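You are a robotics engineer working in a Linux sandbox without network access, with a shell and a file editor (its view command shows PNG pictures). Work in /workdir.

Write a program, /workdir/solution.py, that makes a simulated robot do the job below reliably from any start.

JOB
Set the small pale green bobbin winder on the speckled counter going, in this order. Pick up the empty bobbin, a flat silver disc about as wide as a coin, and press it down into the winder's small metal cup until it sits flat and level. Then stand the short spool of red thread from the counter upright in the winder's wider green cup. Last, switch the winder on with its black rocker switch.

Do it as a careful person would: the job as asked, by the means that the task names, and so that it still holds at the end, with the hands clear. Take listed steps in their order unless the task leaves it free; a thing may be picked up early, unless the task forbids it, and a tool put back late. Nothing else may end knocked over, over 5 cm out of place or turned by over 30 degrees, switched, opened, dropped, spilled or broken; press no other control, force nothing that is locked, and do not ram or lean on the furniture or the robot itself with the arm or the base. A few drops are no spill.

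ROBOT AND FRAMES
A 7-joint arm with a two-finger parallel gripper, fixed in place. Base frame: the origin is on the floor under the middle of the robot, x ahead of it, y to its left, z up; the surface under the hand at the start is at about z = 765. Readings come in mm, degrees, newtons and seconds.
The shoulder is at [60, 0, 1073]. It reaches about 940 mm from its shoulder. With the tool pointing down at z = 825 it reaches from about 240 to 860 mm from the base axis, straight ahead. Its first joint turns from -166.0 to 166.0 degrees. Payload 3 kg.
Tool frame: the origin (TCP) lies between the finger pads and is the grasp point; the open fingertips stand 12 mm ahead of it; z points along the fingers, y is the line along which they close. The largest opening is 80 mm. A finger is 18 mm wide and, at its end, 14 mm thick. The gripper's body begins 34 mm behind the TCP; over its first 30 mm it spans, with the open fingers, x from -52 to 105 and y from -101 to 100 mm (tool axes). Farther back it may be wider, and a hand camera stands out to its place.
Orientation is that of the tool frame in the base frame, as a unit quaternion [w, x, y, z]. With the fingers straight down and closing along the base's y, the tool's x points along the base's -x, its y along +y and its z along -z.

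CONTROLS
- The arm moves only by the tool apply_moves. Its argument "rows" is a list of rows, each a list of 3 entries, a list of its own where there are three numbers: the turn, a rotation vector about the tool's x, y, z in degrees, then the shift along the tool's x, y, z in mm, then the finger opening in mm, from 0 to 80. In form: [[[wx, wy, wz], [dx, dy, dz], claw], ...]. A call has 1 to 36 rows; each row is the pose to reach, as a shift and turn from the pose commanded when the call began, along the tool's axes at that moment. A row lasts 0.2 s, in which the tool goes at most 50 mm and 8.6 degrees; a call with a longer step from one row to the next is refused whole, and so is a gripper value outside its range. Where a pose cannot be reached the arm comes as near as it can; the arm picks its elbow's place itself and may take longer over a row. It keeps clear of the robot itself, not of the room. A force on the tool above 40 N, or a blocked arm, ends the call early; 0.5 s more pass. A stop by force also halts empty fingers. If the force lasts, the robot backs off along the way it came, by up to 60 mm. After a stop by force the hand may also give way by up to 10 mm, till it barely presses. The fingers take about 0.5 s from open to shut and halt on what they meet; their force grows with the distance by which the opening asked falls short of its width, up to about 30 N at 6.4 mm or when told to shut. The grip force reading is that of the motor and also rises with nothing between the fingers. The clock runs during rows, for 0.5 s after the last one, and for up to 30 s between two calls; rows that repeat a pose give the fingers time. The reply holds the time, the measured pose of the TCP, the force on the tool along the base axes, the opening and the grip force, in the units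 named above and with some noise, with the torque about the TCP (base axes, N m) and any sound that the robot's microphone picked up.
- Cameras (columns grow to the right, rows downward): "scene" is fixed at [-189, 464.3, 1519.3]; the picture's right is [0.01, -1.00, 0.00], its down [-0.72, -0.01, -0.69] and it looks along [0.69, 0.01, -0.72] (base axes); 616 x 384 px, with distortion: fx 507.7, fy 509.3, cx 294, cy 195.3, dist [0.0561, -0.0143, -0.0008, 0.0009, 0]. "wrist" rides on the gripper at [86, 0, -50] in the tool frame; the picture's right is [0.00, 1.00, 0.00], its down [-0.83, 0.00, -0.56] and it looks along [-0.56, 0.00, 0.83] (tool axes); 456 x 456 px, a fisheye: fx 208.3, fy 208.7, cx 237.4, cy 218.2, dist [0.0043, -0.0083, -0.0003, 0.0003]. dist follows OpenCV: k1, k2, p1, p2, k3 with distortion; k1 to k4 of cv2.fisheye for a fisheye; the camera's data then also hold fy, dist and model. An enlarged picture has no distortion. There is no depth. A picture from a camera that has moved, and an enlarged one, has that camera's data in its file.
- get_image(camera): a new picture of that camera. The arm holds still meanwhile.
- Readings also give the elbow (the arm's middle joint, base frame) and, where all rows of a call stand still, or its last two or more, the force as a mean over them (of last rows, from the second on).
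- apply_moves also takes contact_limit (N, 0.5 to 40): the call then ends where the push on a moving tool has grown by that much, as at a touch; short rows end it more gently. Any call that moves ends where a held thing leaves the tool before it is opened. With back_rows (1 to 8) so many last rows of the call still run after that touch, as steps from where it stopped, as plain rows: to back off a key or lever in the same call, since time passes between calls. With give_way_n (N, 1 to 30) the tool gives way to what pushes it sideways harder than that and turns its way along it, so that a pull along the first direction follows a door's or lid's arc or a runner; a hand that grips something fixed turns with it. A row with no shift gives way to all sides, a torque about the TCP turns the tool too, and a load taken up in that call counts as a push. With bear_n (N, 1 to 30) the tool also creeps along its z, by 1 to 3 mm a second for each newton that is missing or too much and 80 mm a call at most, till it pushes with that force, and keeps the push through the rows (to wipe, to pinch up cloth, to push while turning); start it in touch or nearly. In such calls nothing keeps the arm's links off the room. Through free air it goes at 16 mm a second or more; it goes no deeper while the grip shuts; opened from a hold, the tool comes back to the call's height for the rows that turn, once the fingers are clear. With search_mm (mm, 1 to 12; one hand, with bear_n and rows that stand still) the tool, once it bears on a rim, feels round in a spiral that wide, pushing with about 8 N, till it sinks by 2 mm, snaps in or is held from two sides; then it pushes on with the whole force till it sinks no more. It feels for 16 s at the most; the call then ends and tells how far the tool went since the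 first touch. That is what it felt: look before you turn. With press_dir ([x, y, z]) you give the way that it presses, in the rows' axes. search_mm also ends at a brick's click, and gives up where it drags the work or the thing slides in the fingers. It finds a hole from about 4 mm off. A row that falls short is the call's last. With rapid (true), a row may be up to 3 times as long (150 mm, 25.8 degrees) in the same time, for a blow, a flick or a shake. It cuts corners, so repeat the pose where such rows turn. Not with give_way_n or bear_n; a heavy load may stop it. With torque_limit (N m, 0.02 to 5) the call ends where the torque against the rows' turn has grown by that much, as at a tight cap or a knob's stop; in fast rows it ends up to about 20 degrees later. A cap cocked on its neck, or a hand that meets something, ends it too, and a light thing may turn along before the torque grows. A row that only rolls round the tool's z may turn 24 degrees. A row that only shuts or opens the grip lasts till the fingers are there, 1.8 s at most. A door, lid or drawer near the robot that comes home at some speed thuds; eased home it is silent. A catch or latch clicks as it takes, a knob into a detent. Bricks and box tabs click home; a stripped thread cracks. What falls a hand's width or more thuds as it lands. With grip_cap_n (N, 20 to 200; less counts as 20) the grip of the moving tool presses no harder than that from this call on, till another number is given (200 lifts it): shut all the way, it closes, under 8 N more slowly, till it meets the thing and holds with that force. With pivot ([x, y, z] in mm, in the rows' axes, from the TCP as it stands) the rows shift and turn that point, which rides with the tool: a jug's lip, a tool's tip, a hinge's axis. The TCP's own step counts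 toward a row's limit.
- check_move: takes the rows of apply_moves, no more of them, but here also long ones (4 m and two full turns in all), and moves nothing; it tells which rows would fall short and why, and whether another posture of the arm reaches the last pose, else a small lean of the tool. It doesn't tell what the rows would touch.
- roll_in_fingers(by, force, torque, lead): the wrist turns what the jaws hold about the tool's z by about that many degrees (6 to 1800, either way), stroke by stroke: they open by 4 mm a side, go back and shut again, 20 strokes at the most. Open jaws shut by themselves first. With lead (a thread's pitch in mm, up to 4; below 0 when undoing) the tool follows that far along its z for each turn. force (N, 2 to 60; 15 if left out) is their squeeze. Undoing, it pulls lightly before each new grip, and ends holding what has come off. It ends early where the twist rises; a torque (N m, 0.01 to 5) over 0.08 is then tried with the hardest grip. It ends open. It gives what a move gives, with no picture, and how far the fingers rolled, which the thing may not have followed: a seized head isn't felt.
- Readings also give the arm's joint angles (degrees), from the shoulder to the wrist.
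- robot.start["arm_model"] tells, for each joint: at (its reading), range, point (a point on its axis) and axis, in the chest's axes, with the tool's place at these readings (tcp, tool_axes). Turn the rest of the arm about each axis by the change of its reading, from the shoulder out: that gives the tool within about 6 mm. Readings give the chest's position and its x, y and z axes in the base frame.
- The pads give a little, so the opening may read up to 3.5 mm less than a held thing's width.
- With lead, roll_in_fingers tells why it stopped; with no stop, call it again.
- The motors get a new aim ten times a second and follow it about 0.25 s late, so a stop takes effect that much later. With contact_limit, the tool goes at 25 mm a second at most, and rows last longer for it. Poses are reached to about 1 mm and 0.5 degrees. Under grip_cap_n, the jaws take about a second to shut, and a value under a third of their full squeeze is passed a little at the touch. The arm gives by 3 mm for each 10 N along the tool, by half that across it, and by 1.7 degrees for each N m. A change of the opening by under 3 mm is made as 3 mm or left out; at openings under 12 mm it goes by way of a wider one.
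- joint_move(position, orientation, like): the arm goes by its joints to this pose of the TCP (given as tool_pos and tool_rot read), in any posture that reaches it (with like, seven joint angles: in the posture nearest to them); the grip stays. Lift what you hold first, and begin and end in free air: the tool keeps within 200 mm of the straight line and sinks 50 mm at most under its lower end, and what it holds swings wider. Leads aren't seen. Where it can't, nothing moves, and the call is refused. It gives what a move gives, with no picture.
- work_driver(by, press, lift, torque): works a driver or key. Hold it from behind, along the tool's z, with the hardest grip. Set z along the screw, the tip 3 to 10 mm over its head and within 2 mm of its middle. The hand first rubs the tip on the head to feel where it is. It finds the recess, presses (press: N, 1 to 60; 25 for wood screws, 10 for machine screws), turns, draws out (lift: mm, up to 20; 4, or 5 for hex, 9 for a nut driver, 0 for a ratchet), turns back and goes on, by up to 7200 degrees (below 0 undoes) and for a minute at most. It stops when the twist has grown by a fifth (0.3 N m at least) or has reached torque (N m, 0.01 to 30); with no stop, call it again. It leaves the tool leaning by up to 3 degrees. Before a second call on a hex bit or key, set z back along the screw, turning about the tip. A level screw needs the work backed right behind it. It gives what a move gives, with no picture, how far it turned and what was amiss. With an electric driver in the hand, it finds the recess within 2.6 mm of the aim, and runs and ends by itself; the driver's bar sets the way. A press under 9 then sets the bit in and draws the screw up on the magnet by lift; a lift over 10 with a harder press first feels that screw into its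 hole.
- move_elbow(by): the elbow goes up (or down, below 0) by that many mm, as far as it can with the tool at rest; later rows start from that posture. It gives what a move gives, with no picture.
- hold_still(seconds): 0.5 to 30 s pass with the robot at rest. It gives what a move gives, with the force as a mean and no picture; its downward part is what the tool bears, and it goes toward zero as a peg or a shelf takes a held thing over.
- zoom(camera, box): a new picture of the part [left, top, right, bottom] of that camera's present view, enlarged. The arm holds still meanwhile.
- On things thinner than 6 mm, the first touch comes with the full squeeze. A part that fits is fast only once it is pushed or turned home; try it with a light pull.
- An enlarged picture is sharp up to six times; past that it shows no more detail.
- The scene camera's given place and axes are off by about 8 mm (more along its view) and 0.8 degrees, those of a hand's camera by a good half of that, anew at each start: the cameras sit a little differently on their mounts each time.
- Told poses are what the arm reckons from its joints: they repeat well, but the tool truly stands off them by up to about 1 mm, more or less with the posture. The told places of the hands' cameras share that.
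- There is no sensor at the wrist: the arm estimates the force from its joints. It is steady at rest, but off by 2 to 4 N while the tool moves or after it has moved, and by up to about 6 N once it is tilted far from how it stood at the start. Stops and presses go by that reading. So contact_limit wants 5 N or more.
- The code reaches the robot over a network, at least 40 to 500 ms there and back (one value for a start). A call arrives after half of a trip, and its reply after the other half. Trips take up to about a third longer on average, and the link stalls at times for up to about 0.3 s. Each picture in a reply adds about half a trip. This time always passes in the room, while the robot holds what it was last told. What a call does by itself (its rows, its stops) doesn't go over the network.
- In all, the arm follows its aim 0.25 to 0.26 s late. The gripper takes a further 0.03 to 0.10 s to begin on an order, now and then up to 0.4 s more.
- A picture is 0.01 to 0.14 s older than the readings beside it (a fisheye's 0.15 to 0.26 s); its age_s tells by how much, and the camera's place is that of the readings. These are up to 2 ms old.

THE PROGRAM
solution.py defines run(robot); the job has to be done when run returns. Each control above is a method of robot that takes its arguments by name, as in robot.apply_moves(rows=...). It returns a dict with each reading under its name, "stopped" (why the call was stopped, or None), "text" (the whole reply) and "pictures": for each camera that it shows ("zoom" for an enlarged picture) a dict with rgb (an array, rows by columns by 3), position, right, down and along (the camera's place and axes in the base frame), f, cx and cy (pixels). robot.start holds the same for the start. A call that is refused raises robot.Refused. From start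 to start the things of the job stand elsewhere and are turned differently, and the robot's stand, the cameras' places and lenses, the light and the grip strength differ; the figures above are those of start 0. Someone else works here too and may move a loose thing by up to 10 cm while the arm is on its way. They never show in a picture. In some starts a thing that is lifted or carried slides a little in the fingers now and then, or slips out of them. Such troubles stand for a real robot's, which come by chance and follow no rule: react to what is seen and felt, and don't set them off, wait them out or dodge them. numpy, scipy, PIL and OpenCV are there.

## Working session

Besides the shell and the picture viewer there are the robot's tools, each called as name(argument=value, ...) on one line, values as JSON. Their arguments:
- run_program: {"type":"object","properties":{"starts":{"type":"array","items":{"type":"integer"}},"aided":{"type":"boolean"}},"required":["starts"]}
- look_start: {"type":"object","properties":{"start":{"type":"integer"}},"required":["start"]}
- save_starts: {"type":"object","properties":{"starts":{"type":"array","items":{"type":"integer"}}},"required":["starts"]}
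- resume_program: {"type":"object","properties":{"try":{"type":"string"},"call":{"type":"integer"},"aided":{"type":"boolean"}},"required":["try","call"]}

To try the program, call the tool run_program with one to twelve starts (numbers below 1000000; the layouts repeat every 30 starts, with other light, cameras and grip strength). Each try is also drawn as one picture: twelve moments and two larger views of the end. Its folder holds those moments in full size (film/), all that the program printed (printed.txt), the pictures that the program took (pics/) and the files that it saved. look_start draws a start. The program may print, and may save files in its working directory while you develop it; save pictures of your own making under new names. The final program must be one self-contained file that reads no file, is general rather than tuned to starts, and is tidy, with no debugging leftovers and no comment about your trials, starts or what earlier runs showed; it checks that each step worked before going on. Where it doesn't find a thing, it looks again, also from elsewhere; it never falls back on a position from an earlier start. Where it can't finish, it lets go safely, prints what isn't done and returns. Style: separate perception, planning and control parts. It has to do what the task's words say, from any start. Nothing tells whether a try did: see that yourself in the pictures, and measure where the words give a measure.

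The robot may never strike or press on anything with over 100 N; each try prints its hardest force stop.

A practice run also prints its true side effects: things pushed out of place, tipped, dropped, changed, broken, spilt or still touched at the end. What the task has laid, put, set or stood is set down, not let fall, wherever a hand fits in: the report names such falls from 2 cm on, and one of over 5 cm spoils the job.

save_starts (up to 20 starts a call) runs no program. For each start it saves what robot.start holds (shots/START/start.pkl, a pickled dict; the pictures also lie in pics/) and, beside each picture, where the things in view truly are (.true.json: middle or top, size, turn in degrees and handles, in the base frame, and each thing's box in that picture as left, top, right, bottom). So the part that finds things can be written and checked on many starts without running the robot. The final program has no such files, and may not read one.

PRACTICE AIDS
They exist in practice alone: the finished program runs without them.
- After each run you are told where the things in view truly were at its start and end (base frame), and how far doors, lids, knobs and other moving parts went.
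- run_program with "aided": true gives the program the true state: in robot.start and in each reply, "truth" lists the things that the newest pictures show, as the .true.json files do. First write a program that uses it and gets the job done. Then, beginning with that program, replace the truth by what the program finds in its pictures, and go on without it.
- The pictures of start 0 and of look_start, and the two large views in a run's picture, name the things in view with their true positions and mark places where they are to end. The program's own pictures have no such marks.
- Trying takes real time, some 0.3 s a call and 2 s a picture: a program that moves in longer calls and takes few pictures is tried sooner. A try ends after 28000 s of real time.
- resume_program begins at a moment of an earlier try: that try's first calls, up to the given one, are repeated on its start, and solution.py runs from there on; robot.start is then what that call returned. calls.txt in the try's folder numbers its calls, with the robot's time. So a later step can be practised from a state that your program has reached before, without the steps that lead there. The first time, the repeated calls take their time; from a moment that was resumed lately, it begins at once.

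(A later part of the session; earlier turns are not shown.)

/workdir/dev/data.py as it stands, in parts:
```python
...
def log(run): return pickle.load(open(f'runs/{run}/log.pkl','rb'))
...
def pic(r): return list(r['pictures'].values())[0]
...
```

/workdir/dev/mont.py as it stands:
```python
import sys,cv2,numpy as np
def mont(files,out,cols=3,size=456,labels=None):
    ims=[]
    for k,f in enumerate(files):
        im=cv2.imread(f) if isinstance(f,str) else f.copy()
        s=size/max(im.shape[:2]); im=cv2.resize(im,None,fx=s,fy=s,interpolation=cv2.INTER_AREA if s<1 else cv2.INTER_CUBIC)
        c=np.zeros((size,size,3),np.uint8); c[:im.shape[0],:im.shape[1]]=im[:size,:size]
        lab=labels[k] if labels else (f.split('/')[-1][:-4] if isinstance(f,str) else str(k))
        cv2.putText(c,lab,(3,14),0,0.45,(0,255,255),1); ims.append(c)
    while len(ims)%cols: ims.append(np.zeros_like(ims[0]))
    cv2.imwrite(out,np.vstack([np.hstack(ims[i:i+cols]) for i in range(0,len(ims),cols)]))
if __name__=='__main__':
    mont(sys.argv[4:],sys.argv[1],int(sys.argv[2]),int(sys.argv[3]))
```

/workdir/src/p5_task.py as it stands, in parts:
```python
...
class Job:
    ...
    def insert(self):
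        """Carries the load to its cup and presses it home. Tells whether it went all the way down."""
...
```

run_program(starts=[120,121,122,123,124,125], aided=true)

```text
start 120: the program ran to its end; ended at 125 s after 88 calls; force stops 0; side effects: none; picture: runs/025_start120/film.png
truly, at the start (base frame, mm): empty bobbin middle [357.0, 609.0, 771.0], turned -159.0 degrees; bobbin winder bobbin seat top [448.0, 634.0, 811.0], turned -45.0 degrees; thread spool middle [195.0, 621.0, 786.0], turned -74.0 degrees; bobbin winder spool holder top [400.0, 689.0, 808.0], turned -45.0 degrees; bobbin winder power switch middle [400.0, 640.0, 813.0], turned to -7.0 degrees (shut -7.0, open 7.0); sewing machine stitch dial middle [131.0, 704.0, 915.0], turned to 0.0 degrees (shut 0.0, open 70.0); sewing machine handwheel middle [236.0, 698.0, 985.0], turned to 0.0 degrees (shut 0.0, open 360.0)
truly, at the end (base frame, mm): empty bobbin middle [448.0, 633.0, 817.0], turned 97.0 degrees; bobbin winder bobbin seat top [448.0, 634.0, 811.0], turned -128.0 degrees; thread spool middle [399.0, 689.0, 829.0], turned -174.0 degrees; bobbin winder spool holder top [400.0, 689.0, 808.0], turned -45.0 degrees; bobbin winder power switch middle [399.0, 640.0, 813.0], turned to 7.0 degrees (shut -7.0, open 7.0); thread spool middle [290.0, 431.0, 786.0], turned 45.0 degrees; sewing machine handwheel middle [236.0, 698.0, 985.0], turned to 0.0 degrees (shut 0.0, open 360.0); sewing machine power switch middle [230.0, 704.0, 805.0], turned to -7.0 degrees (shut -7.0, open 7.0); bobbin winder spindle cup middle [448.0, 634.0, 811.0], turned to 3157.4 degrees (shut 0.0, open 360.0); bobbin winder middle [417.0, 658.0, 794.0], turned -45.0 degrees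; sewing machine stitch dial middle [131.0, 704.0, 915.0], turned to 0.0 degrees (shut 0.0, open 70.0); laminator reverse button middle [527.0, 463.0, 858.0], slid to -0.0 (shut 0.0, open 3.0); thread spool middle [156.0, 792.0, 1071.0], turned 45.0 degrees; card in a laminating pouch middle [495.0, 240.0, 795.0], turned -45.0 degrees; sewing machine middle [94.0, 857.0, 915.0], turned -45.0 degrees; laminator middle [615.0, 360.0, 810.0], turned -45.0 degrees
truly, parts that move: bobbin winder power switch turns from -7 (shut) to 7 (open) degrees: -7 at the start, -7 to 7 on the way, 7 at the end; sewing machine stitch dial turns from 0 (shut) to 70 (open) degrees: 0 at the start, 0 to 0 on the way, 0 at the end; sewing machine handwheel turns from 0 (shut) to 360 (open) degrees: 0 at the start, 0 to 0 on the way, 0 at the end; sewing machine power switch turns from -7 (shut) to 7 (open) degrees: -7 at the start, -7 to -7 on the way, -7 at the end; bobbin winder spindle cup turns from 0 (shut) to 360 (open) degrees: 0 at the start, 0 to 3157.4 on the way, 3157.4 at the end; laminator reverse button slides from 0 (shut) to 3 (open) mm: -0 at the start, -0 to -0 on the way, -0 at the end
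Done: the bobbin and the spool are in their cups and the winder runs.

start 121: the program ran to its end; ended at 103 s after 75 calls; force stops 0; side effects: none; picture: runs/025_start121/film.png
truly, at the start (base frame, mm): empty bobbin middle [265.0, 321.0, 771.0], turned 142.0 degrees; bobbin winder bobbin seat top [518.0, 634.0, 811.0], turned -45.0 degrees; thread spool middle [371.0, 601.0, 786.0], turned -36.0 degrees; bobbin winder spool holder top [470.0, 689.0, 808.0], turned -45.0 degrees; bobbin winder power switch middle [471.0, 640.0, 813.0], turned to -7.0 degrees (shut -7.0, open 7.0); card in a laminating pouch middle [566.0, 240.0, 795.0], turned -45.0 degrees; thread spool middle [361.0, 431.0, 786.0], turned 45.0 degrees
truly, at the end (base frame, mm): empty bobbin middle [519.0, 633.0, 817.0], turned 82.0 degrees; bobbin winder bobbin seat top [518.0, 634.0, 811.0], turned 104.0 degrees; thread spool middle [471.0, 689.0, 829.0], turned -48.0 degrees; bobbin winder spool holder top [470.0, 689.0, 808.0], turned -45.0 degrees; bobbin winder power switch middle [470.0, 640.0, 813.0], turned to 7.0 degrees (shut -7.0, open 7.0); thread spool middle [361.0, 431.0, 786.0], turned 45.0 degrees; sewing machine handwheel middle [307.0, 697.0, 985.0], turned to 0.0 degrees (shut 0.0, open 360.0); sewing machine power switch middle [301.0, 704.0, 805.0], turned to -7.0 degrees (shut -7.0, open 7.0); bobbin winder spindle cup middle [518.0, 634.0, 811.0], turned to 3389.3 degrees (shut 0.0, open 360.0); bobbin winder middle [488.0, 658.0, 794.0], turned -45.0 degrees; laminator reverse button middle [598.0, 463.0, 858.0], slid to -0.0 (shut 0.0, open 3.0); card in a laminating pouch middle [566.0, 240.0, 795.0], turned -45.0 degrees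; sewing machine middle [165.0, 857.0, 915.0], turned -45.0 degrees; laminator middle [686.0, 360.0, 810.0], turned -45.0 degrees; bobbin winder cord middle [637.0, 761.0, 796.0]; sewing machine cord middle [497.0, 896.0, 796.0]
truly, parts that move: bobbin winder power switch turns from -7 (shut) to 7 (open) degrees: -7 at the start, -7 to 7 on the way, 7 at the end; sewing machine handwheel turns from 0 (shut) to 360 (open) degrees: 0 at the start, 0 to 0 on the way, 0 at the end; laminator reverse button slides from 0 (shut) to 3 (open) mm: -0 at the start, -0 to -0 on the way, -0 at the end; sewing machine power switch turns from -7 (shut) to 7 (open) degrees: -7 at the start, -7 to -7 on the way, -7 at the end; bobbin winder spindle cup turns from 0 (shut) to 360 (open) degrees: 0 at the start, -0.2 to 3389.3 on the way, 3389.3 at the end; sewing machine stitch dial turns from 0 (shut) to 70 (open) degrees: 0 at the start, 0 to 0 on the way, 0 at the end
Done: the bobbin and the spool are in their cups and the winder runs.

start 122: the program ran to its end; ended at 88 s after 72 calls; force stops 0; side effects: none; picture: runs/025_start122/film.png
truly, at the start (base frame, mm): empty bobbin middle [309.0, 322.0, 771.0], turned 125.0 degrees; bobbin winder bobbin seat top [518.0, 634.0, 811.0], turned -45.0 degrees; thread spool middle [477.0, 519.0, 786.0], turned -142.0 degrees; bobbin winder spool holder top [470.0, 689.0, 808.0], turned -45.0 degrees; bobbin winder power switch middle [471.0, 640.0, 813.0], turned to -7.0 degrees (shut -7.0, open 7.0); card in a laminating pouch middle [566.0, 240.0, 795.0], turned -45.0 degrees; thread spool middle [361.0, 431.0, 786.0], turned 45.0 degrees; laminator reverse button middle [598.0, 463.0, 858.0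], slid to -0.0 (shut 0.0, open 3.0); laminator middle [686.0, 360.0, 810.0], turned -45.0 degrees
truly, at the end (base frame, mm): empty bobbin middle [519.0, 632.0, 817.0], turned -11.0 degrees; bobbin winder bobbin seat top [518.0, 634.0, 811.0], turned -166.0 degrees; thread spool middle [471.0, 689.0, 829.0], turned -93.0 degrees; bobbin winder spool holder top [470.0, 689.0, 808.0], turned -45.0 degrees; bobbin winder power switch middle [470.0, 640.0, 813.0], turned to 7.0 degrees (shut -7.0, open 7.0); thread spool middle [361.0, 431.0, 786.0], turned 45.0 degrees; sewing machine handwheel middle [307.0, 697.0, 985.0], turned to 0.0 degrees (shut 0.0, open 360.0); sewing machine power switch middle [301.0, 704.0, 805.0], turned to -7.0 degrees (shut -7.0, open 7.0); bobbin winder spindle cup middle [518.0, 634.0, 811.0], turned to 3118.5 degrees (shut 0.0, open 360.0); bobbin winder middle [488.0, 658.0, 794.0], turned -45.0 degrees; sewing machine stitch dial middle [202.0, 704.0, 915.0], turned to 0.0 degrees (shut 0.0, open 70.0); laminator reverse button middle [598.0, 463.0, 858.0], slid to -0.0 (shut 0.0, open 3.0); thread spool middle [226.0, 792.0, 1071.0], turned 45.0 degrees; card in a laminating pouch middle [566.0, 240.0, 795.0], turned -45.0 degrees; sewing machine middle [165.0, 857.0, 915.0], turned -45.0 degrees; laminator middle [686.0, 360.0, 810.0], turned -45.0 degrees
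truly, parts that move: bobbin winder power switch turns from -7 (shut) to 7 (open) degrees: -7 at the start, -7 to 7 on the way, 7 at the end; laminator reverse button slides from 0 (shut) to 3 (open) mm: -0 at the start, -0 to -0 on the way, -0 at the end; sewing machine handwheel turns from 0 (shut) to 360 (open) degrees: 0 at the start, 0 to 0 on the way, 0 at the end; sewing machine power switch turns from -7 (shut) to 7 (open) degrees: -7 at the start, -7 to -7 on the way, -7 at the end; bobbin winder spindle cup turns from 0 (shut) to 360 (open) degrees: 0 at the start, 0 to 3118.5 on the way, 3118.5 at the end; sewing machine stitch dial turns from 0 (shut) to 70 (open) degrees: 0 at the start, 0 to 0 on the way, 0 at the end
Done: the bobbin and the spool are in their cups and the winder runs.

start 123: the program ran to its end; ended at 109 s after 95 calls; force stops 0; side effects: none; picture: runs/025_start123/film.png
truly, at the start (base frame, mm): empty bobbin middle [306.0, 334.0, 771.0], turned -29.0 degrees; bobbin winder bobbin seat top [715.0, 182.0, 811.0], turned -90.0 degrees; thread spool middle [372.0, 378.0, 786.0], turned 99.0 degrees; bobbin winder spool holder top [720.0, 255.0, 808.0], turned -90.0 degrees; bobbin winder power switch middle [685.0, 220.0, 813.0], turned to -7.0 degrees (shut -7.0, open 7.0); sewing machine handwheel middle [610.0, 376.0, 985.0], turned to 0.0 degrees (shut 0.0, open 360.0); thread spool middle [460.0, 150.0, 786.0], turned 0.0 degrees; sewing machine stitch dial middle [540.0, 455.0, 915.0], turned to 0.0 degrees (shut 0.0, open 70.0); thread spool middle [620.0, 500.0, 1071.0], turned 0.0 degrees
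truly, at the end (base frame, mm): empty bobbin middle [715.0, 182.0, 817.0], turned -64.0 degrees; bobbin winder bobbin seat top [715.0, 182.0, 811.0], turned -157.0 degrees; thread spool middle [720.0, 255.0, 829.0], turned 148.0 degrees; bobbin winder spool holder top [720.0, 255.0, 808.0], turned -90.0 degrees; bobbin winder power switch middle [685.0, 220.0, 813.0], turned to 7.0 degrees (shut -7.0, open 7.0); thread spool middle [460.0, 150.0, 786.0], turned 0.0 degrees; sewing machine handwheel middle [610.0, 376.0, 985.0], turned to 0.0 degrees (shut 0.0, open 360.0); sewing machine power switch middle [610.0, 385.0, 805.0], turned to -7.0 degrees (shut -7.0, open 7.0); bobbin winder spindle cup middle [715.0, 182.0, 811.0], turned to 3172.8 degrees (shut 0.0, open 360.0); sewing machine stitch dial middle [540.0, 455.0, 915.0], turned to 0.0 degrees (shut 0.0, open 70.0); bobbin winder middle [710.0, 220.0, 794.0], turned -90.0 degrees; laminator reverse button middle [650.0, 5.0, 858.0], slid to -0.0 (shut 0.0, open 3.0); thread spool middle [620.0, 500.0, 1071.0], turned 0.0 degrees; card in a laminating pouch middle [470.0, -130.0, 795.0], turned -90.0 degrees; sewing machine middle [623.0, 590.0, 915.0], turned -90.0 degrees; laminator middle [640.0, -130.0, 810.0], turned -90.0 degrees
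truly, parts that move: bobbin winder power switch turns from -7 (shut) to 7 (open) degrees: -7 at the start, -7 to 7 on the way, 7 at the end; sewing machine handwheel turns from 0 (shut) to 360 (open) degrees: 0 at the start, 0 to 0 on the way, 0 at the end; sewing machine stitch dial turns from 0 (shut) to 70 (open) degrees: 0 at the start, 0 to 0 on the way, 0 at the end; laminator reverse button slides from 0 (shut) to 3 (open) mm: -0 at the start, -0 to -0 on the way, -0 at the end; sewing machine power switch turns from -7 (shut) to 7 (open) degrees: -7 at the start, -7 to -7 on the way, -7 at the end; bobbin winder spindle cup turns from 0 (shut) to 360 (open) degrees: 0 at the start, -0.2 to 3172.8 on the way, 3172.8 at the end; sewing machine bobbin door turns from 0 (shut) to 92 (open) degrees: 0 at the start, 0 to 0 on the way, 0 at the end
Done: the bobbin and the spool are in their cups and the winder runs.

start 124: the program ran to its end; ended at 114 s after 77 calls; force stops 1, the hardest at 40 N; side effects: none; picture: runs/025_start124/film.png
truly, at the start (base frame, mm): empty bobbin middle [688.0, 200.0, 771.0], turned -112.0 degrees; bobbin winder bobbin seat top [765.0, 82.0, 811.0], turned -90.0 degrees; thread spool middle [386.0, -74.0, 786.0], turned -89.0 degrees; bobbin winder spool holder top [770.0, 155.0, 808.0], turned -90.0 degrees; bobbin winder power switch middle [735.0, 120.0, 813.0], turned to -7.0 degrees (shut -7.0, open 7.0); sewing machine handwheel middle [660.0, 276.0, 985.0], turned to 0.0 degrees (shut 0.0, open 360.0); thread spool middle [510.0, 50.0, 786.0], turned 0.0 degrees; laminator reverse button middle [700.0, -95.0, 858.0], slid to -0.0 (shut 0.0, open 3.0); sewing machine stitch dial middle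 [590.0, 355.0, 915.0], turned to 0.0 degrees (shut 0.0, open 70.0); thread spool middle [670.0, 400.0, 1071.0], turned 0.0 degrees; bobbin winder spindle cup middle [765.0, 82.0, 811.0], turned to 0.0 degrees (shut 0.0, open 360.0); sewing machine power switch middle [660.0, 285.0, 805.0], turned to -7.0 degrees (shut -7.0, open 7.0); bobbin winder middle [760.0, 120.0, 794.0], turned -90.0 degrees; card in a laminating pouch middle [520.0, -230.0, 795.0], turned -90.0 degrees
truly, at the end (base frame, mm): empty bobbin middle [765.0, 83.0, 817.0], turned 36.0 degrees; bobbin winder bobbin seat top [765.0, 82.0, 811.0], turned -29.0 degrees; thread spool middle [771.0, 154.0, 829.0], turned -2.0 degrees; bobbin winder spool holder top [770.0, 155.0, 808.0], turned -90.0 degrees; bobbin winder power switch middle [735.0, 120.0, 813.0], turned to 7.0 degrees (shut -7.0, open 7.0); thread spool middle [510.0, 50.0, 786.0], turned 0.0 degrees; sewing machine handwheel middle [660.0, 276.0, 985.0], turned to 0.0 degrees (shut 0.0, open 360.0); sewing machine power switch middle [660.0, 285.0, 805.0], turned to -7.0 degrees (shut -7.0, open 7.0); bobbin winder spindle cup middle [765.0, 82.0, 811.0], turned to 3301.0 degrees (shut 0.0, open 360.0); bobbin winder middle [760.0, 120.0, 794.0], turned -90.0 degrees; laminator reverse button middle [700.0, -95.0, 858.0], slid to -0.0 (shut 0.0, open 3.0); thread spool middle [670.0, 400.0, 1071.0], turned 0.0 degrees; card in a laminating pouch middle [520.0, -230.0, 795.0], turned -90.0 degrees; sewing machine middle [673.0, 490.0, 915.0], turned -90.0 degrees; laminator middle [690.0, -230.0, 810.0], turned -90.0 degrees; bobbin winder cord middle [938.0, 88.0, 796.0]
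truly, parts that move: bobbin winder power switch turns from -7 (shut) to 7 (open) degrees: -7 at the start, -7 to 7 on the way, 7 at the end; sewing machine handwheel turns from 0 (shut) to 360 (open) degrees: 0 at the start, 0 to 0 on the way, 0 at the end; laminator reverse button slides from 0 (shut) to 3 (open) mm: -0 at the start, -0 to -0 on the way, -0 at the end; sewing machine stitch dial turns from 0 (shut) to 70 (open) degrees: 0 at the start, 0 to 0 on the way, 0 at the end; bobbin winder spindle cup turns from 0 (shut) to 360 (open) degrees: 0 at the start, -0.3 to 3301 on the way, 3301 at the end; sewing machine power switch turns from -7 (shut) to 7 (open) degrees: -7 at the start, -7 to -7 on the way, -7 at the end
Done: the bobbin and the spool are in their cups and the winder runs.

start 125: the program ran to its end; ended at 8 s after 7 calls; force stops 0; side effects: none; picture: runs/025_start125/film.png
truly, at the start (base frame, mm): empty bobbin middle [132.0, 574.0, 771.0], turned 61.0 degrees; bobbin winder bobbin seat top [377.0, 634.0, 811.0], turned -45.0 degrees; thread spool middle [110.0, 386.0, 786.0], turned 120.0 degrees; bobbin winder spool holder top [329.0, 689.0, 808.0], turned -45.0 degrees; bobbin winder power switch middle [329.0, 640.0, 813.0], turned to -7.0 degrees (shut -7.0, open 7.0)
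truly, at the end (base frame, mm): empty bobbin middle [132.0, 574.0, 771.0], turned 61.0 degrees; bobbin winder bobbin seat top [377.0, 634.0, 811.0], turned -45.0 degrees; thread spool middle [110.0, 386.0, 786.0], turned 120.0 degrees; bobbin winder spool holder top [329.0, 689.0, 808.0], turned -45.0 degrees; bobbin winder power switch middle [329.0, 640.0, 813.0], turned to -7.0 degrees (shut -7.0, open 7.0); sewing machine stitch dial middle [60.0, 704.0, 915.0], turned to 0.0 degrees (shut 0.0, open 70.0); sewing machine handwheel middle [165.0, 698.0, 985.0], turned to 0.0 degrees (shut 0.0, open 360.0); thread spool middle [85.0, 792.0, 1071.0], turned 45.0 degrees
truly, parts that move: bobbin winder power switch turns from -7 (shut) to 7 (open) degrees: -7 at the start, -7 to -7 on the way, -7 at the end; sewing machine stitch dial turns from 0 (shut) to 70 (open) degrees: 0 at the start, 0 to 0 on the way, 0 at the end; sewing machine handwheel turns from 0 (shut) to 360 (open) degrees: 0 at the start, 0 to 0 on the way, 0 at the end
Stopped because the rows must be a list of 1 to 36 entries. Not done: seat the bobbin in the metal cup; stand the red spool in the green cup; switch the winder on.
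```

```bash
cd /workdir && cat runs/025_start125/trace.txt; cat runs/025_start125/calls.txt | cut -c1-200; python - <<'EOF'
import sys; sys.path.insert(0,'dev')
from data import *
L=log('025_start125'); s=L[0][2]; print(s['tool_pos'],s['joint angles'],s['tool_rot'])
for n,k,r,t in L[1:]:
    if 'tool_pos' in r: print(n,len(k.get('rows',[])),r['tool_pos'],r['joint angles'],r['stopped'])
ims=[cv2.resize(p['rgb'][...,::-1].copy(),(400,300)) for p in s['pictures'].values()]+[cv2.resize(pic(r)['rgb'][...,::-1].copy(),(400,300)) for n,k,r,t in L[1:] if r.get('pictures')]
mont(ims[:8],'m0.png',4,320,['']*8)
EOF
```

```text
  1.1 #3 survey.rough_winder -> frame [-8.9, -12.6, 0.0] 3.9 
  4.2   #4 stop:  [-107.9, -494.9, 398.2] w 79.9 ["out of reach, approached as far as the arm can: row 2 (row 2: the arm would meet the robot's body; short by 22.0 mm and 3.0 degrees)"]
  6.4   #5 stop:  [-92.0, -467.6, 392.8] w 79.9 ["out of reach, approached as far as the arm can: row 3 (row 3: the arm would meet the robot's body; short by 19.0 mm and 9.0 degrees)"]
  7.8   #6 stop:  [-92.0, -467.6, 392.8] w 79.9 ["out of reach, approached as far as the arm can: row 1 (row 1: the arm would meet the robot's body; short by 11.0 mm and 8.0 degrees)"]
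1 1.1 s apply_moves
2 1.1 s get_image
3 1.4 s zoom
4 4.2 s apply_moves
5 6.4 s apply_moves
6 7.8 s apply_moves
[-142.0, 370.3, 1177.4] [56.0, -41.5, 47.2, 126.9, 29.3, 84.8, 92.1] [0.0, 0.0, 1.0, 0.001]
apply_moves 2 [-142.0, 370.3, 1177.4] [56.0, -41.5, 47.2, 126.9, 29.3, 84.8, 92.1] None
apply_moves 9 [-79.6, 383.7, 1163.2] [6.1, -87.7, 48.6, 125.2, 62.9, 122.8, 42.8] None
apply_moves 18 [-49.1, 391.7, 1157.8] [-5.8, -96.5, 45.0, 124.7, 67.2, 131.6, 19.2] None
apply_moves 18 [-49.1, 391.7, 1157.8] [-5.8, -96.5, 45.0, 124.7, 67.2, 131.6, 19.2] None
```

View /workdir/m0.png

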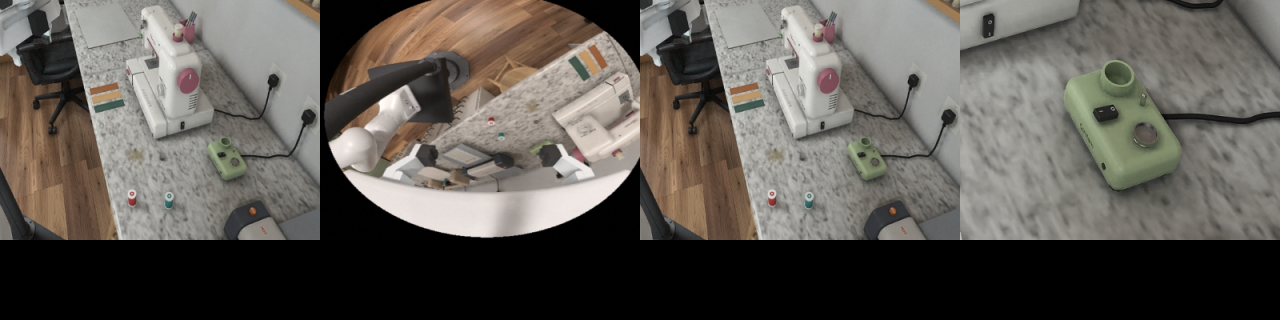

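```bash
cd /workdir && ls && wc -l src/*.py && cat src/p4_control.py
```

```text
build.sh
dev
m0.png
m1.png
m2.png
m3.png
m4.png
old
pics
runs
shots
solution.py
src
start0
tab.py
tab2.py
v.png
   19 src/p0_head.py
  100 src/p1_geometry.py
   76 src/p1b_things.py
   89 src/p2a_view.py
  131 src/p2b_find.py
  209 src/p2c_spool.py
  141 src/p2d_eyes.py
  197 src/p3_planning.py
  229 src/p3b_planner.py
  101 src/p4_control.py
  304 src/p5_task.py
 1596 total


# ======================================================================================================
# Control
# ======================================================================================================

class Arm:
    """Turns hand poses into calls, and keeps track of the pose that the robot was last told."""
    ROW_TIME, ROW_TURN, MOST_ROWS = 0.2, 8.0, 34

    def __init__(self, robot):
        self.robot, self.reading = robot, robot.start
        self.opening = round(self.width)
        self.pose = Pose(self.position, self.joints[0] - self.joints[6] + 180.0)
        self.adopt_reading()

    @property
    def position(self):
        return np.array(self.reading["tool_pos"])

    @property
    def joints(self):
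        return np.array(self.reading["joint angles"])

    @property
    def width(self):
        return self.reading["gripper_width"]

    @property
    def measured(self):
        return self.position, Rotation.from_quat(np.roll(self.reading["tool_rot"], -1)).as_matrix()

    @property
    def measured_pose(self):
        p, axes = self.measured
        yaw = self.pose.yaw + wrap(heading(axes[:, 1]) + 90.0 - self.pose.yaw)
        return Pose(p, yaw, float(np.degrees(np.arctan2(axes[:, 2] @ level(yaw), -axes[2, 2]))))

    def holds(self, kind):
        return -4.0 < self.width - 2 * kind.radius < 2.5

    def adopt_reading(self):
        self.pose, self.aim_axes = self.measured_pose, self.measured[1]

    def send(self, poses, **guards):
        """One call with a row for each pose. Tells whether it ran to its end."""
        rows = [[np.degrees(Rotation.from_matrix(self.aim_axes.T @ pose.axes).as_rotvec()).tolist(),
                 ((pose.p - self.pose.p) @ self.aim_axes).tolist(), float(self.opening)] for pose in poses]
        self.reading = self.robot.apply_moves(rows=rows, **guards)
        stopped = self.reading["stopped"]
        if stopped:
            poses = sorted(steps_through([self.pose, *poses], 0.25, 0.25),
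                           key=lambda pose: -np.linalg.norm(pose.p - self.position))
        self.pose, self.aim_axes = poses[-1], poses[-1].axes
        if (stopped and "row's line" not in stopped) or np.linalg.norm(self.pose.p - self.position) > 5.0:
            self.adopt_reading()
        return not stopped

    def follow(self, path, speed=220.0, **guards):
        """Moves through the poses at that speed. Tells whether it got to the last."""
        fine = steps_through([self.pose, *path], 1.0, 0.4)
        rows, last = [], self.pose
        for pose, after in zip(fine, fine[1:]):
            if (np.linalg.norm(after.p - last.p) > speed * self.ROW_TIME
                    or np.hypot(after.yaw - last.yaw, after.pitch - last.pitch) > self.ROW_TURN):
                rows.append(pose)
                last = pose
        rows.append(fine[-1])
        while rows:
            count = next((k for k, pose in enumerate(rows) if k >= self.MOST_ROWS or abs(pose.yaw - self.pose.yaw) > 150),
                         len(rows))
            chunk, rows = rows[:count], rows[count:]
            if not self.send(chunk if rows else chunk + chunk[-1:], **guards):
                return False
        return np.linalg.norm(path[-1].p - self.position) < 5.0

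    def swing_elbow(self, joints):
        """Takes a posture near these joint angles, asking for more while it falls short. The hand comes back to its pose."""
        before, pose = self.joints, {"position": self.reading["tool_pos"], "orientation": self.reading["tool_rot"]}
        for part in (1.0, 1.5, 2.0, 2.6):
            if (self.joints - before) @ (joints - before) < 0.8 * (joints - before) @ (joints - before):
                self.reading = self.robot.joint_move(**pose, like=(before + part * (joints - before)).tolist())
        self.adopt_reading()

    def trim(self):
        """Makes up for what the hand stands beside its aim."""
        aim = self.pose.p
        for _ in range(2):
            if apart(aim, self.position) > 0.5:
                self.send([self.pose.shifted(at_height(aim - self.position, 0.0))] * 2)

    def rise(self, by, speed=120.0):
        return self.follow([self.pose.shifted(UP * by)], speed)

    def touch_down(self, z, force):
        """Lowers the hand slowly until it pushes with about that force or has reached that height."""
        self.follow([replace(self.pose, p=at_height(self.pose.p, z))], 10.0, contact_limit=force)

    def grip(self, opening):
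        self.opening = opening
        self.send([self.pose] * 3)
```

```bash
cd /workdir && cat src/p5_task.py
```

```text
# ======================================================================================================
# The job
# ======================================================================================================

class Unfinished(Exception):
    """A step that could not be done, with the reason."""


class Job:
    """The steps of the job, each checked before the next."""
    # Places to look from, in the winder's frame: position, turn from facing the winder's back, pitch.
    HIGH_VIEWS = (((20, -270, 345), -180, 10), ((20, -250, 345), -90, 0), ((20, -210, 345), 0, 20))
    TOP_VIEW = ((22, -68, 150), 0, 20)
    LOW_VIEWS = (((20, -200, 170), -70, 10), TOP_VIEW)
    SEARCH_VIEWS = (((20, -300, 270), 0, 20), ((20, -200, 250), -170, 10), ((60, -170, 220), -80, 20),
                    ((30, -10, 170), 0, 20), ((-20, -260, 200), -130, 20))
    FRONT_VIEW = ((10, -210, 150), 0, 30)
    HUB = (35, -190, 210)
    CARRY_SPEED, MOST_ROUNDS = 100.0, 14
    ORDER = (BOBBIN, SPOOL)

    def __init__(self, robot):
        self.arm = Arm(robot)
        self.eyes = Eyes(robot, self.arm)
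        self.world = World(Frame(self.arm.position))
        self.planner = Planner(self.arm, ArmModel(robot.start), self.world)
        self.held = None

    # ---- getting about

    def travel(self, goal):
        if len(self.arm.pose.steps_to(goal, 3.0, 1.0)) == 1:
            return True
        route = self.planner.route(goal)
        return route is not None and self.arm.follow(route)

    def go_look(self, place, turned, pitch):
        p = self.world.winder.to_base(place)
        return self.travel(Pose(p, self.planner.facing_winder(p, turned), pitch))

    def with_good_elbow(self, make_plan):
        """A plan for the empty hand. Where there is none or only a cramped one, the elbow is first swung aside."""
        plan, p = make_plan(self.planner), self.world.winder.to_base(self.HUB)
        hub = Pose(p, self.planner.facing_winder(p, -60), 10)
        for cramped in (30.0, np.inf, np.inf):
            if plan is not None and plan.cost < cramped:
                break
            joints = self.planner.elbow_swing(hub, make_plan, np.inf if plan is None else plan.cost - 12.0)
            if joints is None:
                break
            if self.travel(hub):
                self.arm.swing_elbow(joints)
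            plan = make_plan(self.planner)
        return plan

    def carry(self, route):
        return self.arm.follow(route, self.CARRY_SPEED) and self.arm.holds(self.held.kind)

    # ---- finding things

    def spot_winder(self):
        """The winder's frame to a few cm: from the fixed camera, else from the hand, turned in a half circle."""
        winder = self.eyes.rough_winder("scene") or self.eyes.rough_winder("wrist")
        for bearing in (0, 30, 60, -30, -60):
            if winder is None:
                self.arm.follow([Pose(at_height(level(bearing) * 430, COUNTER_Z + 345), 180.0 + bearing, 10.0)])
                winder = self.eyes.rough_winder("wrist") or self.eyes.rough_winder("scene")
        if winder is None:
            raise Unfinished("the winder is not in sight")
        return winder

    def survey(self):
        """Finds the winder and what stands around it, and calibrates the hand's camera on the way."""
        world, eyes = self.world, self.eyes
        self.arm.rise(max(0.0, COUNTER_Z + 345 - self.arm.position[2]))
        world.winder = self.spot_winder()
        pictures = []
        for views in (self.HIGH_VIEWS, self.LOW_VIEWS):
            for view in views:
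                if self.go_look(*view):
                    pictures.append(eyes.picture())
                    winder, score = find_winder(eyes.view(pictures[-1]))
                    world.winder = winder if score > 1.2 else world.winder
            eyes.mount = calibrate(pictures, world.winder)
            if eyes.mount is None:
                raise Unfinished("the hand's camera could not be calibrated")
            self.note_appliances(pictures)
        self.measure_winder()
        self.note_appliances(pictures)
        for picture in pictures:
            self.note_spools(eyes.view(picture))

    def note_appliances(self, pictures):
        views, near = [self.eyes.view(picture) for picture in pictures[2::-1]], self.world.winder.origin
        marks = [next((place for place in (find_landmark(view, *mark, near) for view in views) if place is not None), None)
                 for mark in ((PINK, 220, (1500, 16000)), (ORANGE, 95, (180, 700)))]
        self.world.place_appliances(*marks)

    def note_spools(self, view):
        for spool in self.eyes.standing_spools(view, self.world):
            known = self.world.things.get(spool.kind)
            if known is None or apart(known.centre, spool.centre) > 12:
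                self.world.things[spool.kind] = spool

    def measure_winder(self):
        for place in (self.TOP_VIEW[0], (25, -110, 140), (0, -60, 170)):
            winder = self.eyes.exact_winder() if self.go_look(place, 0, 20) else None
            if winder is not None:
                self.world.winder = winder
                return
        raise Unfinished("the winder's cups are not in sight")

    def look_into_cup(self, kind):
        """The thing if it is in or on its cup, seen from above."""
        place = self.world.winder.to_base(kind.cup.at(kind.cup.floor + kind.height / 2))
        return self.eyes.inspect(kind, place, self.world, 22) if self.go_look(*self.TOP_VIEW) else None

    def looks_for(self, kind):
        """Yields what each look shows of the thing: at its cup, then all over the counter, then close by. Twice over."""
        middle = self.world.winder.to_base((20, -180, 0))
        for _ in range(2):
            yield self.look_into_cup(kind)
            for view in self.SEARCH_VIEWS:
                if self.go_look(*view):
                    yield self.eyes.scan(kind, self.world, middle, 300)
            if kind is BOBBIN:
                yield from map(self.examine, self.eyes.take_hints())

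    def examine(self, place):
        """Looks for the bobbin at a place from close by and from several sides."""
        p = at_height(place, max(place[2] + 85, COUNTER_Z + 100))
        for turned in (-10, -70, -130):
            if self.travel(Pose(p, self.planner.facing_winder(p, turned))):
                bobbin = self.eyes.inspect(BOBBIN, place, self.world, 15)
                if bobbin is not None:
                    return bobbin
        return None

    def look_again(self, kind, near):
        """Renews what is known of the thing: at that place, else around it. Forgets it if it isn't there."""
        thing = self.eyes.inspect(kind, near, self.world) or self.eyes.scan(kind, self.world, near, 125)
        self.world.note(kind, thing)
        return thing

    # ---- handling things

    def load(self, kind):
        """Takes the thing up anew from wherever it is, until the hand has put it home and it is seen to stand there."""
        world, sightings = self.world, filter(None, self.looks_for(kind))
        for _ in range(self.MOST_ROUNDS):
            thing = world.things.get(kind) or next(sightings, None)
            if thing is None:
                raise Unfinished(f"the {kind.name} is nowhere in sight where the hand can take it")
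            world.note(kind, thing)
            if self.pick_up(thing):
                went_home = self.insert()
                if not went_home and self.arm.holds(kind):
                    self.set_down()
                self.let_go()
                if went_home and world.seats(world.things.get(kind)):
                    return
                sightings = filter(None, self.looks_for(kind))
        raise Unfinished(f"the {kind.name} did not get into its cup")

    def pick_up(self, thing):
        arm, kind = self.arm, thing.kind
        plan = self.with_good_elbow(lambda planner: planner.grasp(thing))
        if plan is None:
            self.world.note(kind, None)
            return False
        arm.opening = plan.opening
        if not arm.follow(plan.route):
            return False
        self.note_spools(self.eyes.look())
        seen = self.look_again(kind, thing.centre)
        if seen is None or np.linalg.norm(seen.centre - thing.centre) > 7 or seen.axis @ thing.axis < 0.99:
            return False
        grasp = plan.pose.shifted(seen.centre - thing.centre)
        arm.follow([grasp.shifted(UP * 35), grasp], 60.0, contact_limit=8)
        if abs(arm.position[2] - grasp.p[2]) < 4:
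            arm.grip(0)
        self.held = seen.seen_from(arm.measured_pose)
        if arm.opening == 0 and arm.holds(kind) and self.carry([arm.pose.shifted(UP * self.planner.OVER_COUNTER)]):
            self.world.note(kind, None)
            return True
        self.let_go()
        return False

    def check_load(self):
        """Looks at the load. Tells whether it still sits in the fingers much as it did."""
        before, now = self.held, self.eyes.load(self.held)
        self.held = now or before
        return now is not None and np.linalg.norm(now.foot - before.foot) < 4.5 and now.axis @ before.axis > 0.996

    def insert(self):
        """Carries the load to its cup and presses it home. Tells whether it went all the way down."""
        arm, world, kind, cup = self.arm, self.world, self.held.kind, self.held.kind.cup
        depth = cup.rim - cup.floor
        self.check_load()
        for _ in range(5):
            plan = self.planner.insertion(self.held)
            if plan is None or not self.carry(plan.route):
                return False
            rim = self.eyes.cup(world.winder, cup)
            if rim is None:
                self.measure_winder()
                continue
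            world.winder = Frame(world.winder.origin + rim - world.winder.to_base(cup.at(cup.rim)), world.winder.yaw)
            if not self.check_load():
                continue
            seat = self.planner.seat(self.held, plan.pose.yaw, plan.pose.pitch)
            if not self.carry([seat.shifted(UP * (depth + self.planner.OVER_RIM))]):
                return False
            if not self.check_load():
                continue
            seat = self.planner.seat(self.held, plan.pose.yaw, plan.pose.pitch)
            if not self.carry([seat.shifted(UP * (depth + 10)), seat.shifted(UP * (depth + 4))]):
                return False
            arm.trim()
            arm.touch_down(seat.p[2] - 5, 8)
            if not arm.holds(kind) or arm.position[2] - seat.p[2] < 0.6 * depth:
                return arm.holds(kind)
            if not self.carry([seat.shifted(UP * (depth + self.planner.OVER_RIM))]) or kind is BOBBIN:
                return False
            self.check_load()
        return False

    def set_down(self):
        """Puts the load on a free part of the counter, from where it can be taken with a better grip."""
        for _ in range(3):
            plan = self.planner.set_down(self.held)
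            if plan is None or not self.carry(plan.route) or self.check_load():
                break
        self.lower_load()

    def lower_load(self):
        if self.arm.holds(self.held.kind):
            foot = min(self.held.carried_by(self.arm.pose).surface(), key=lambda point: point[2])
            clear = max(0.0, foot[2] - self.world.support(foot) - 20)
            self.arm.follow([self.arm.pose.shifted(-UP * clear)], 25.0, contact_limit=6)
            self.arm.touch_down(self.arm.pose.p[2] - (foot[2] - clear - COUNTER_Z) - 5, 6)

    def let_go(self):
        """Opens the fingers, rises clear and looks where the thing is now."""
        thing, self.held = self.held.carried_by(self.arm.pose), None
        self.arm.grip(max(self.arm.opening, 2 * thing.kind.radius + 14))
        self.arm.rise(58)
        self.world.note(thing.kind, thing)
        self.eyes.hints.clear()
        support = self.world.support(thing.centre)
        seen = self.look_again(thing.kind, at_height(thing.centre, min(thing.centre[2], support + thing.kind.height / 2)))
        if seen and seen.kind is BOBBIN and self.world.at_cup(METAL_CUP, seen.centre) and not self.world.seats(seen):
            self.world.note(BOBBIN, None)

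    def count_seated(self):
        """How many of the things, taken in the job's order, are seen to stand in their cups."""
        for count, kind in enumerate(self.ORDER):
            self.world.note(kind, self.look_into_cup(kind))
            if not self.world.seats(self.world.things.get(kind)):
                return count
        return len(self.ORDER)

    def switch_on(self):
        arm = self.arm
        arm.grip(0)
        for force in (10, 18, 30):
            plan = self.with_good_elbow(Planner.switch_press)
            if plan is not None and arm.follow([*plan.route, plan.pose.shifted(UP * 5)]):
                arm.touch_down(plan.pose.p[2] - 4 - force / 2.5, force)
                arm.rise(35)
            if self.go_look(*self.FRONT_VIEW) and self.eyes.lamp(self.world.winder):
                return
        raise Unfinished("the winder's lamp did not light")

    def withdraw(self):
        """Sets down what is still in the hand and takes the hand clear."""
        if self.held is not None:
            self.set_down()
            self.let_go()
        self.go_look(*self.SEARCH_VIEWS[0])


def run(robot):
    job = Job(robot)
    to_do = ["seat the bobbin in the metal cup", "stand the red spool in the green cup", "switch the winder on"]
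    done = 0
    try:
        job.survey()
        for _ in range(3):
            for kind in job.ORDER[done:]:
                job.load(kind)
                done += 1
            done = job.count_seated()
            if done == len(job.ORDER):
                break
        else:
            raise Unfinished(f"the {job.ORDER[done].name} does not stay in its cup")
        job.switch_on()
        print("Done: the bobbin and the spool are in their cups and the winder runs.")
    except (Unfinished, robot.Refused) as reason:
        job.withdraw()
        print(f"Stopped because {reason}. Not done: {'; '.join(to_do[done:])}.")
```

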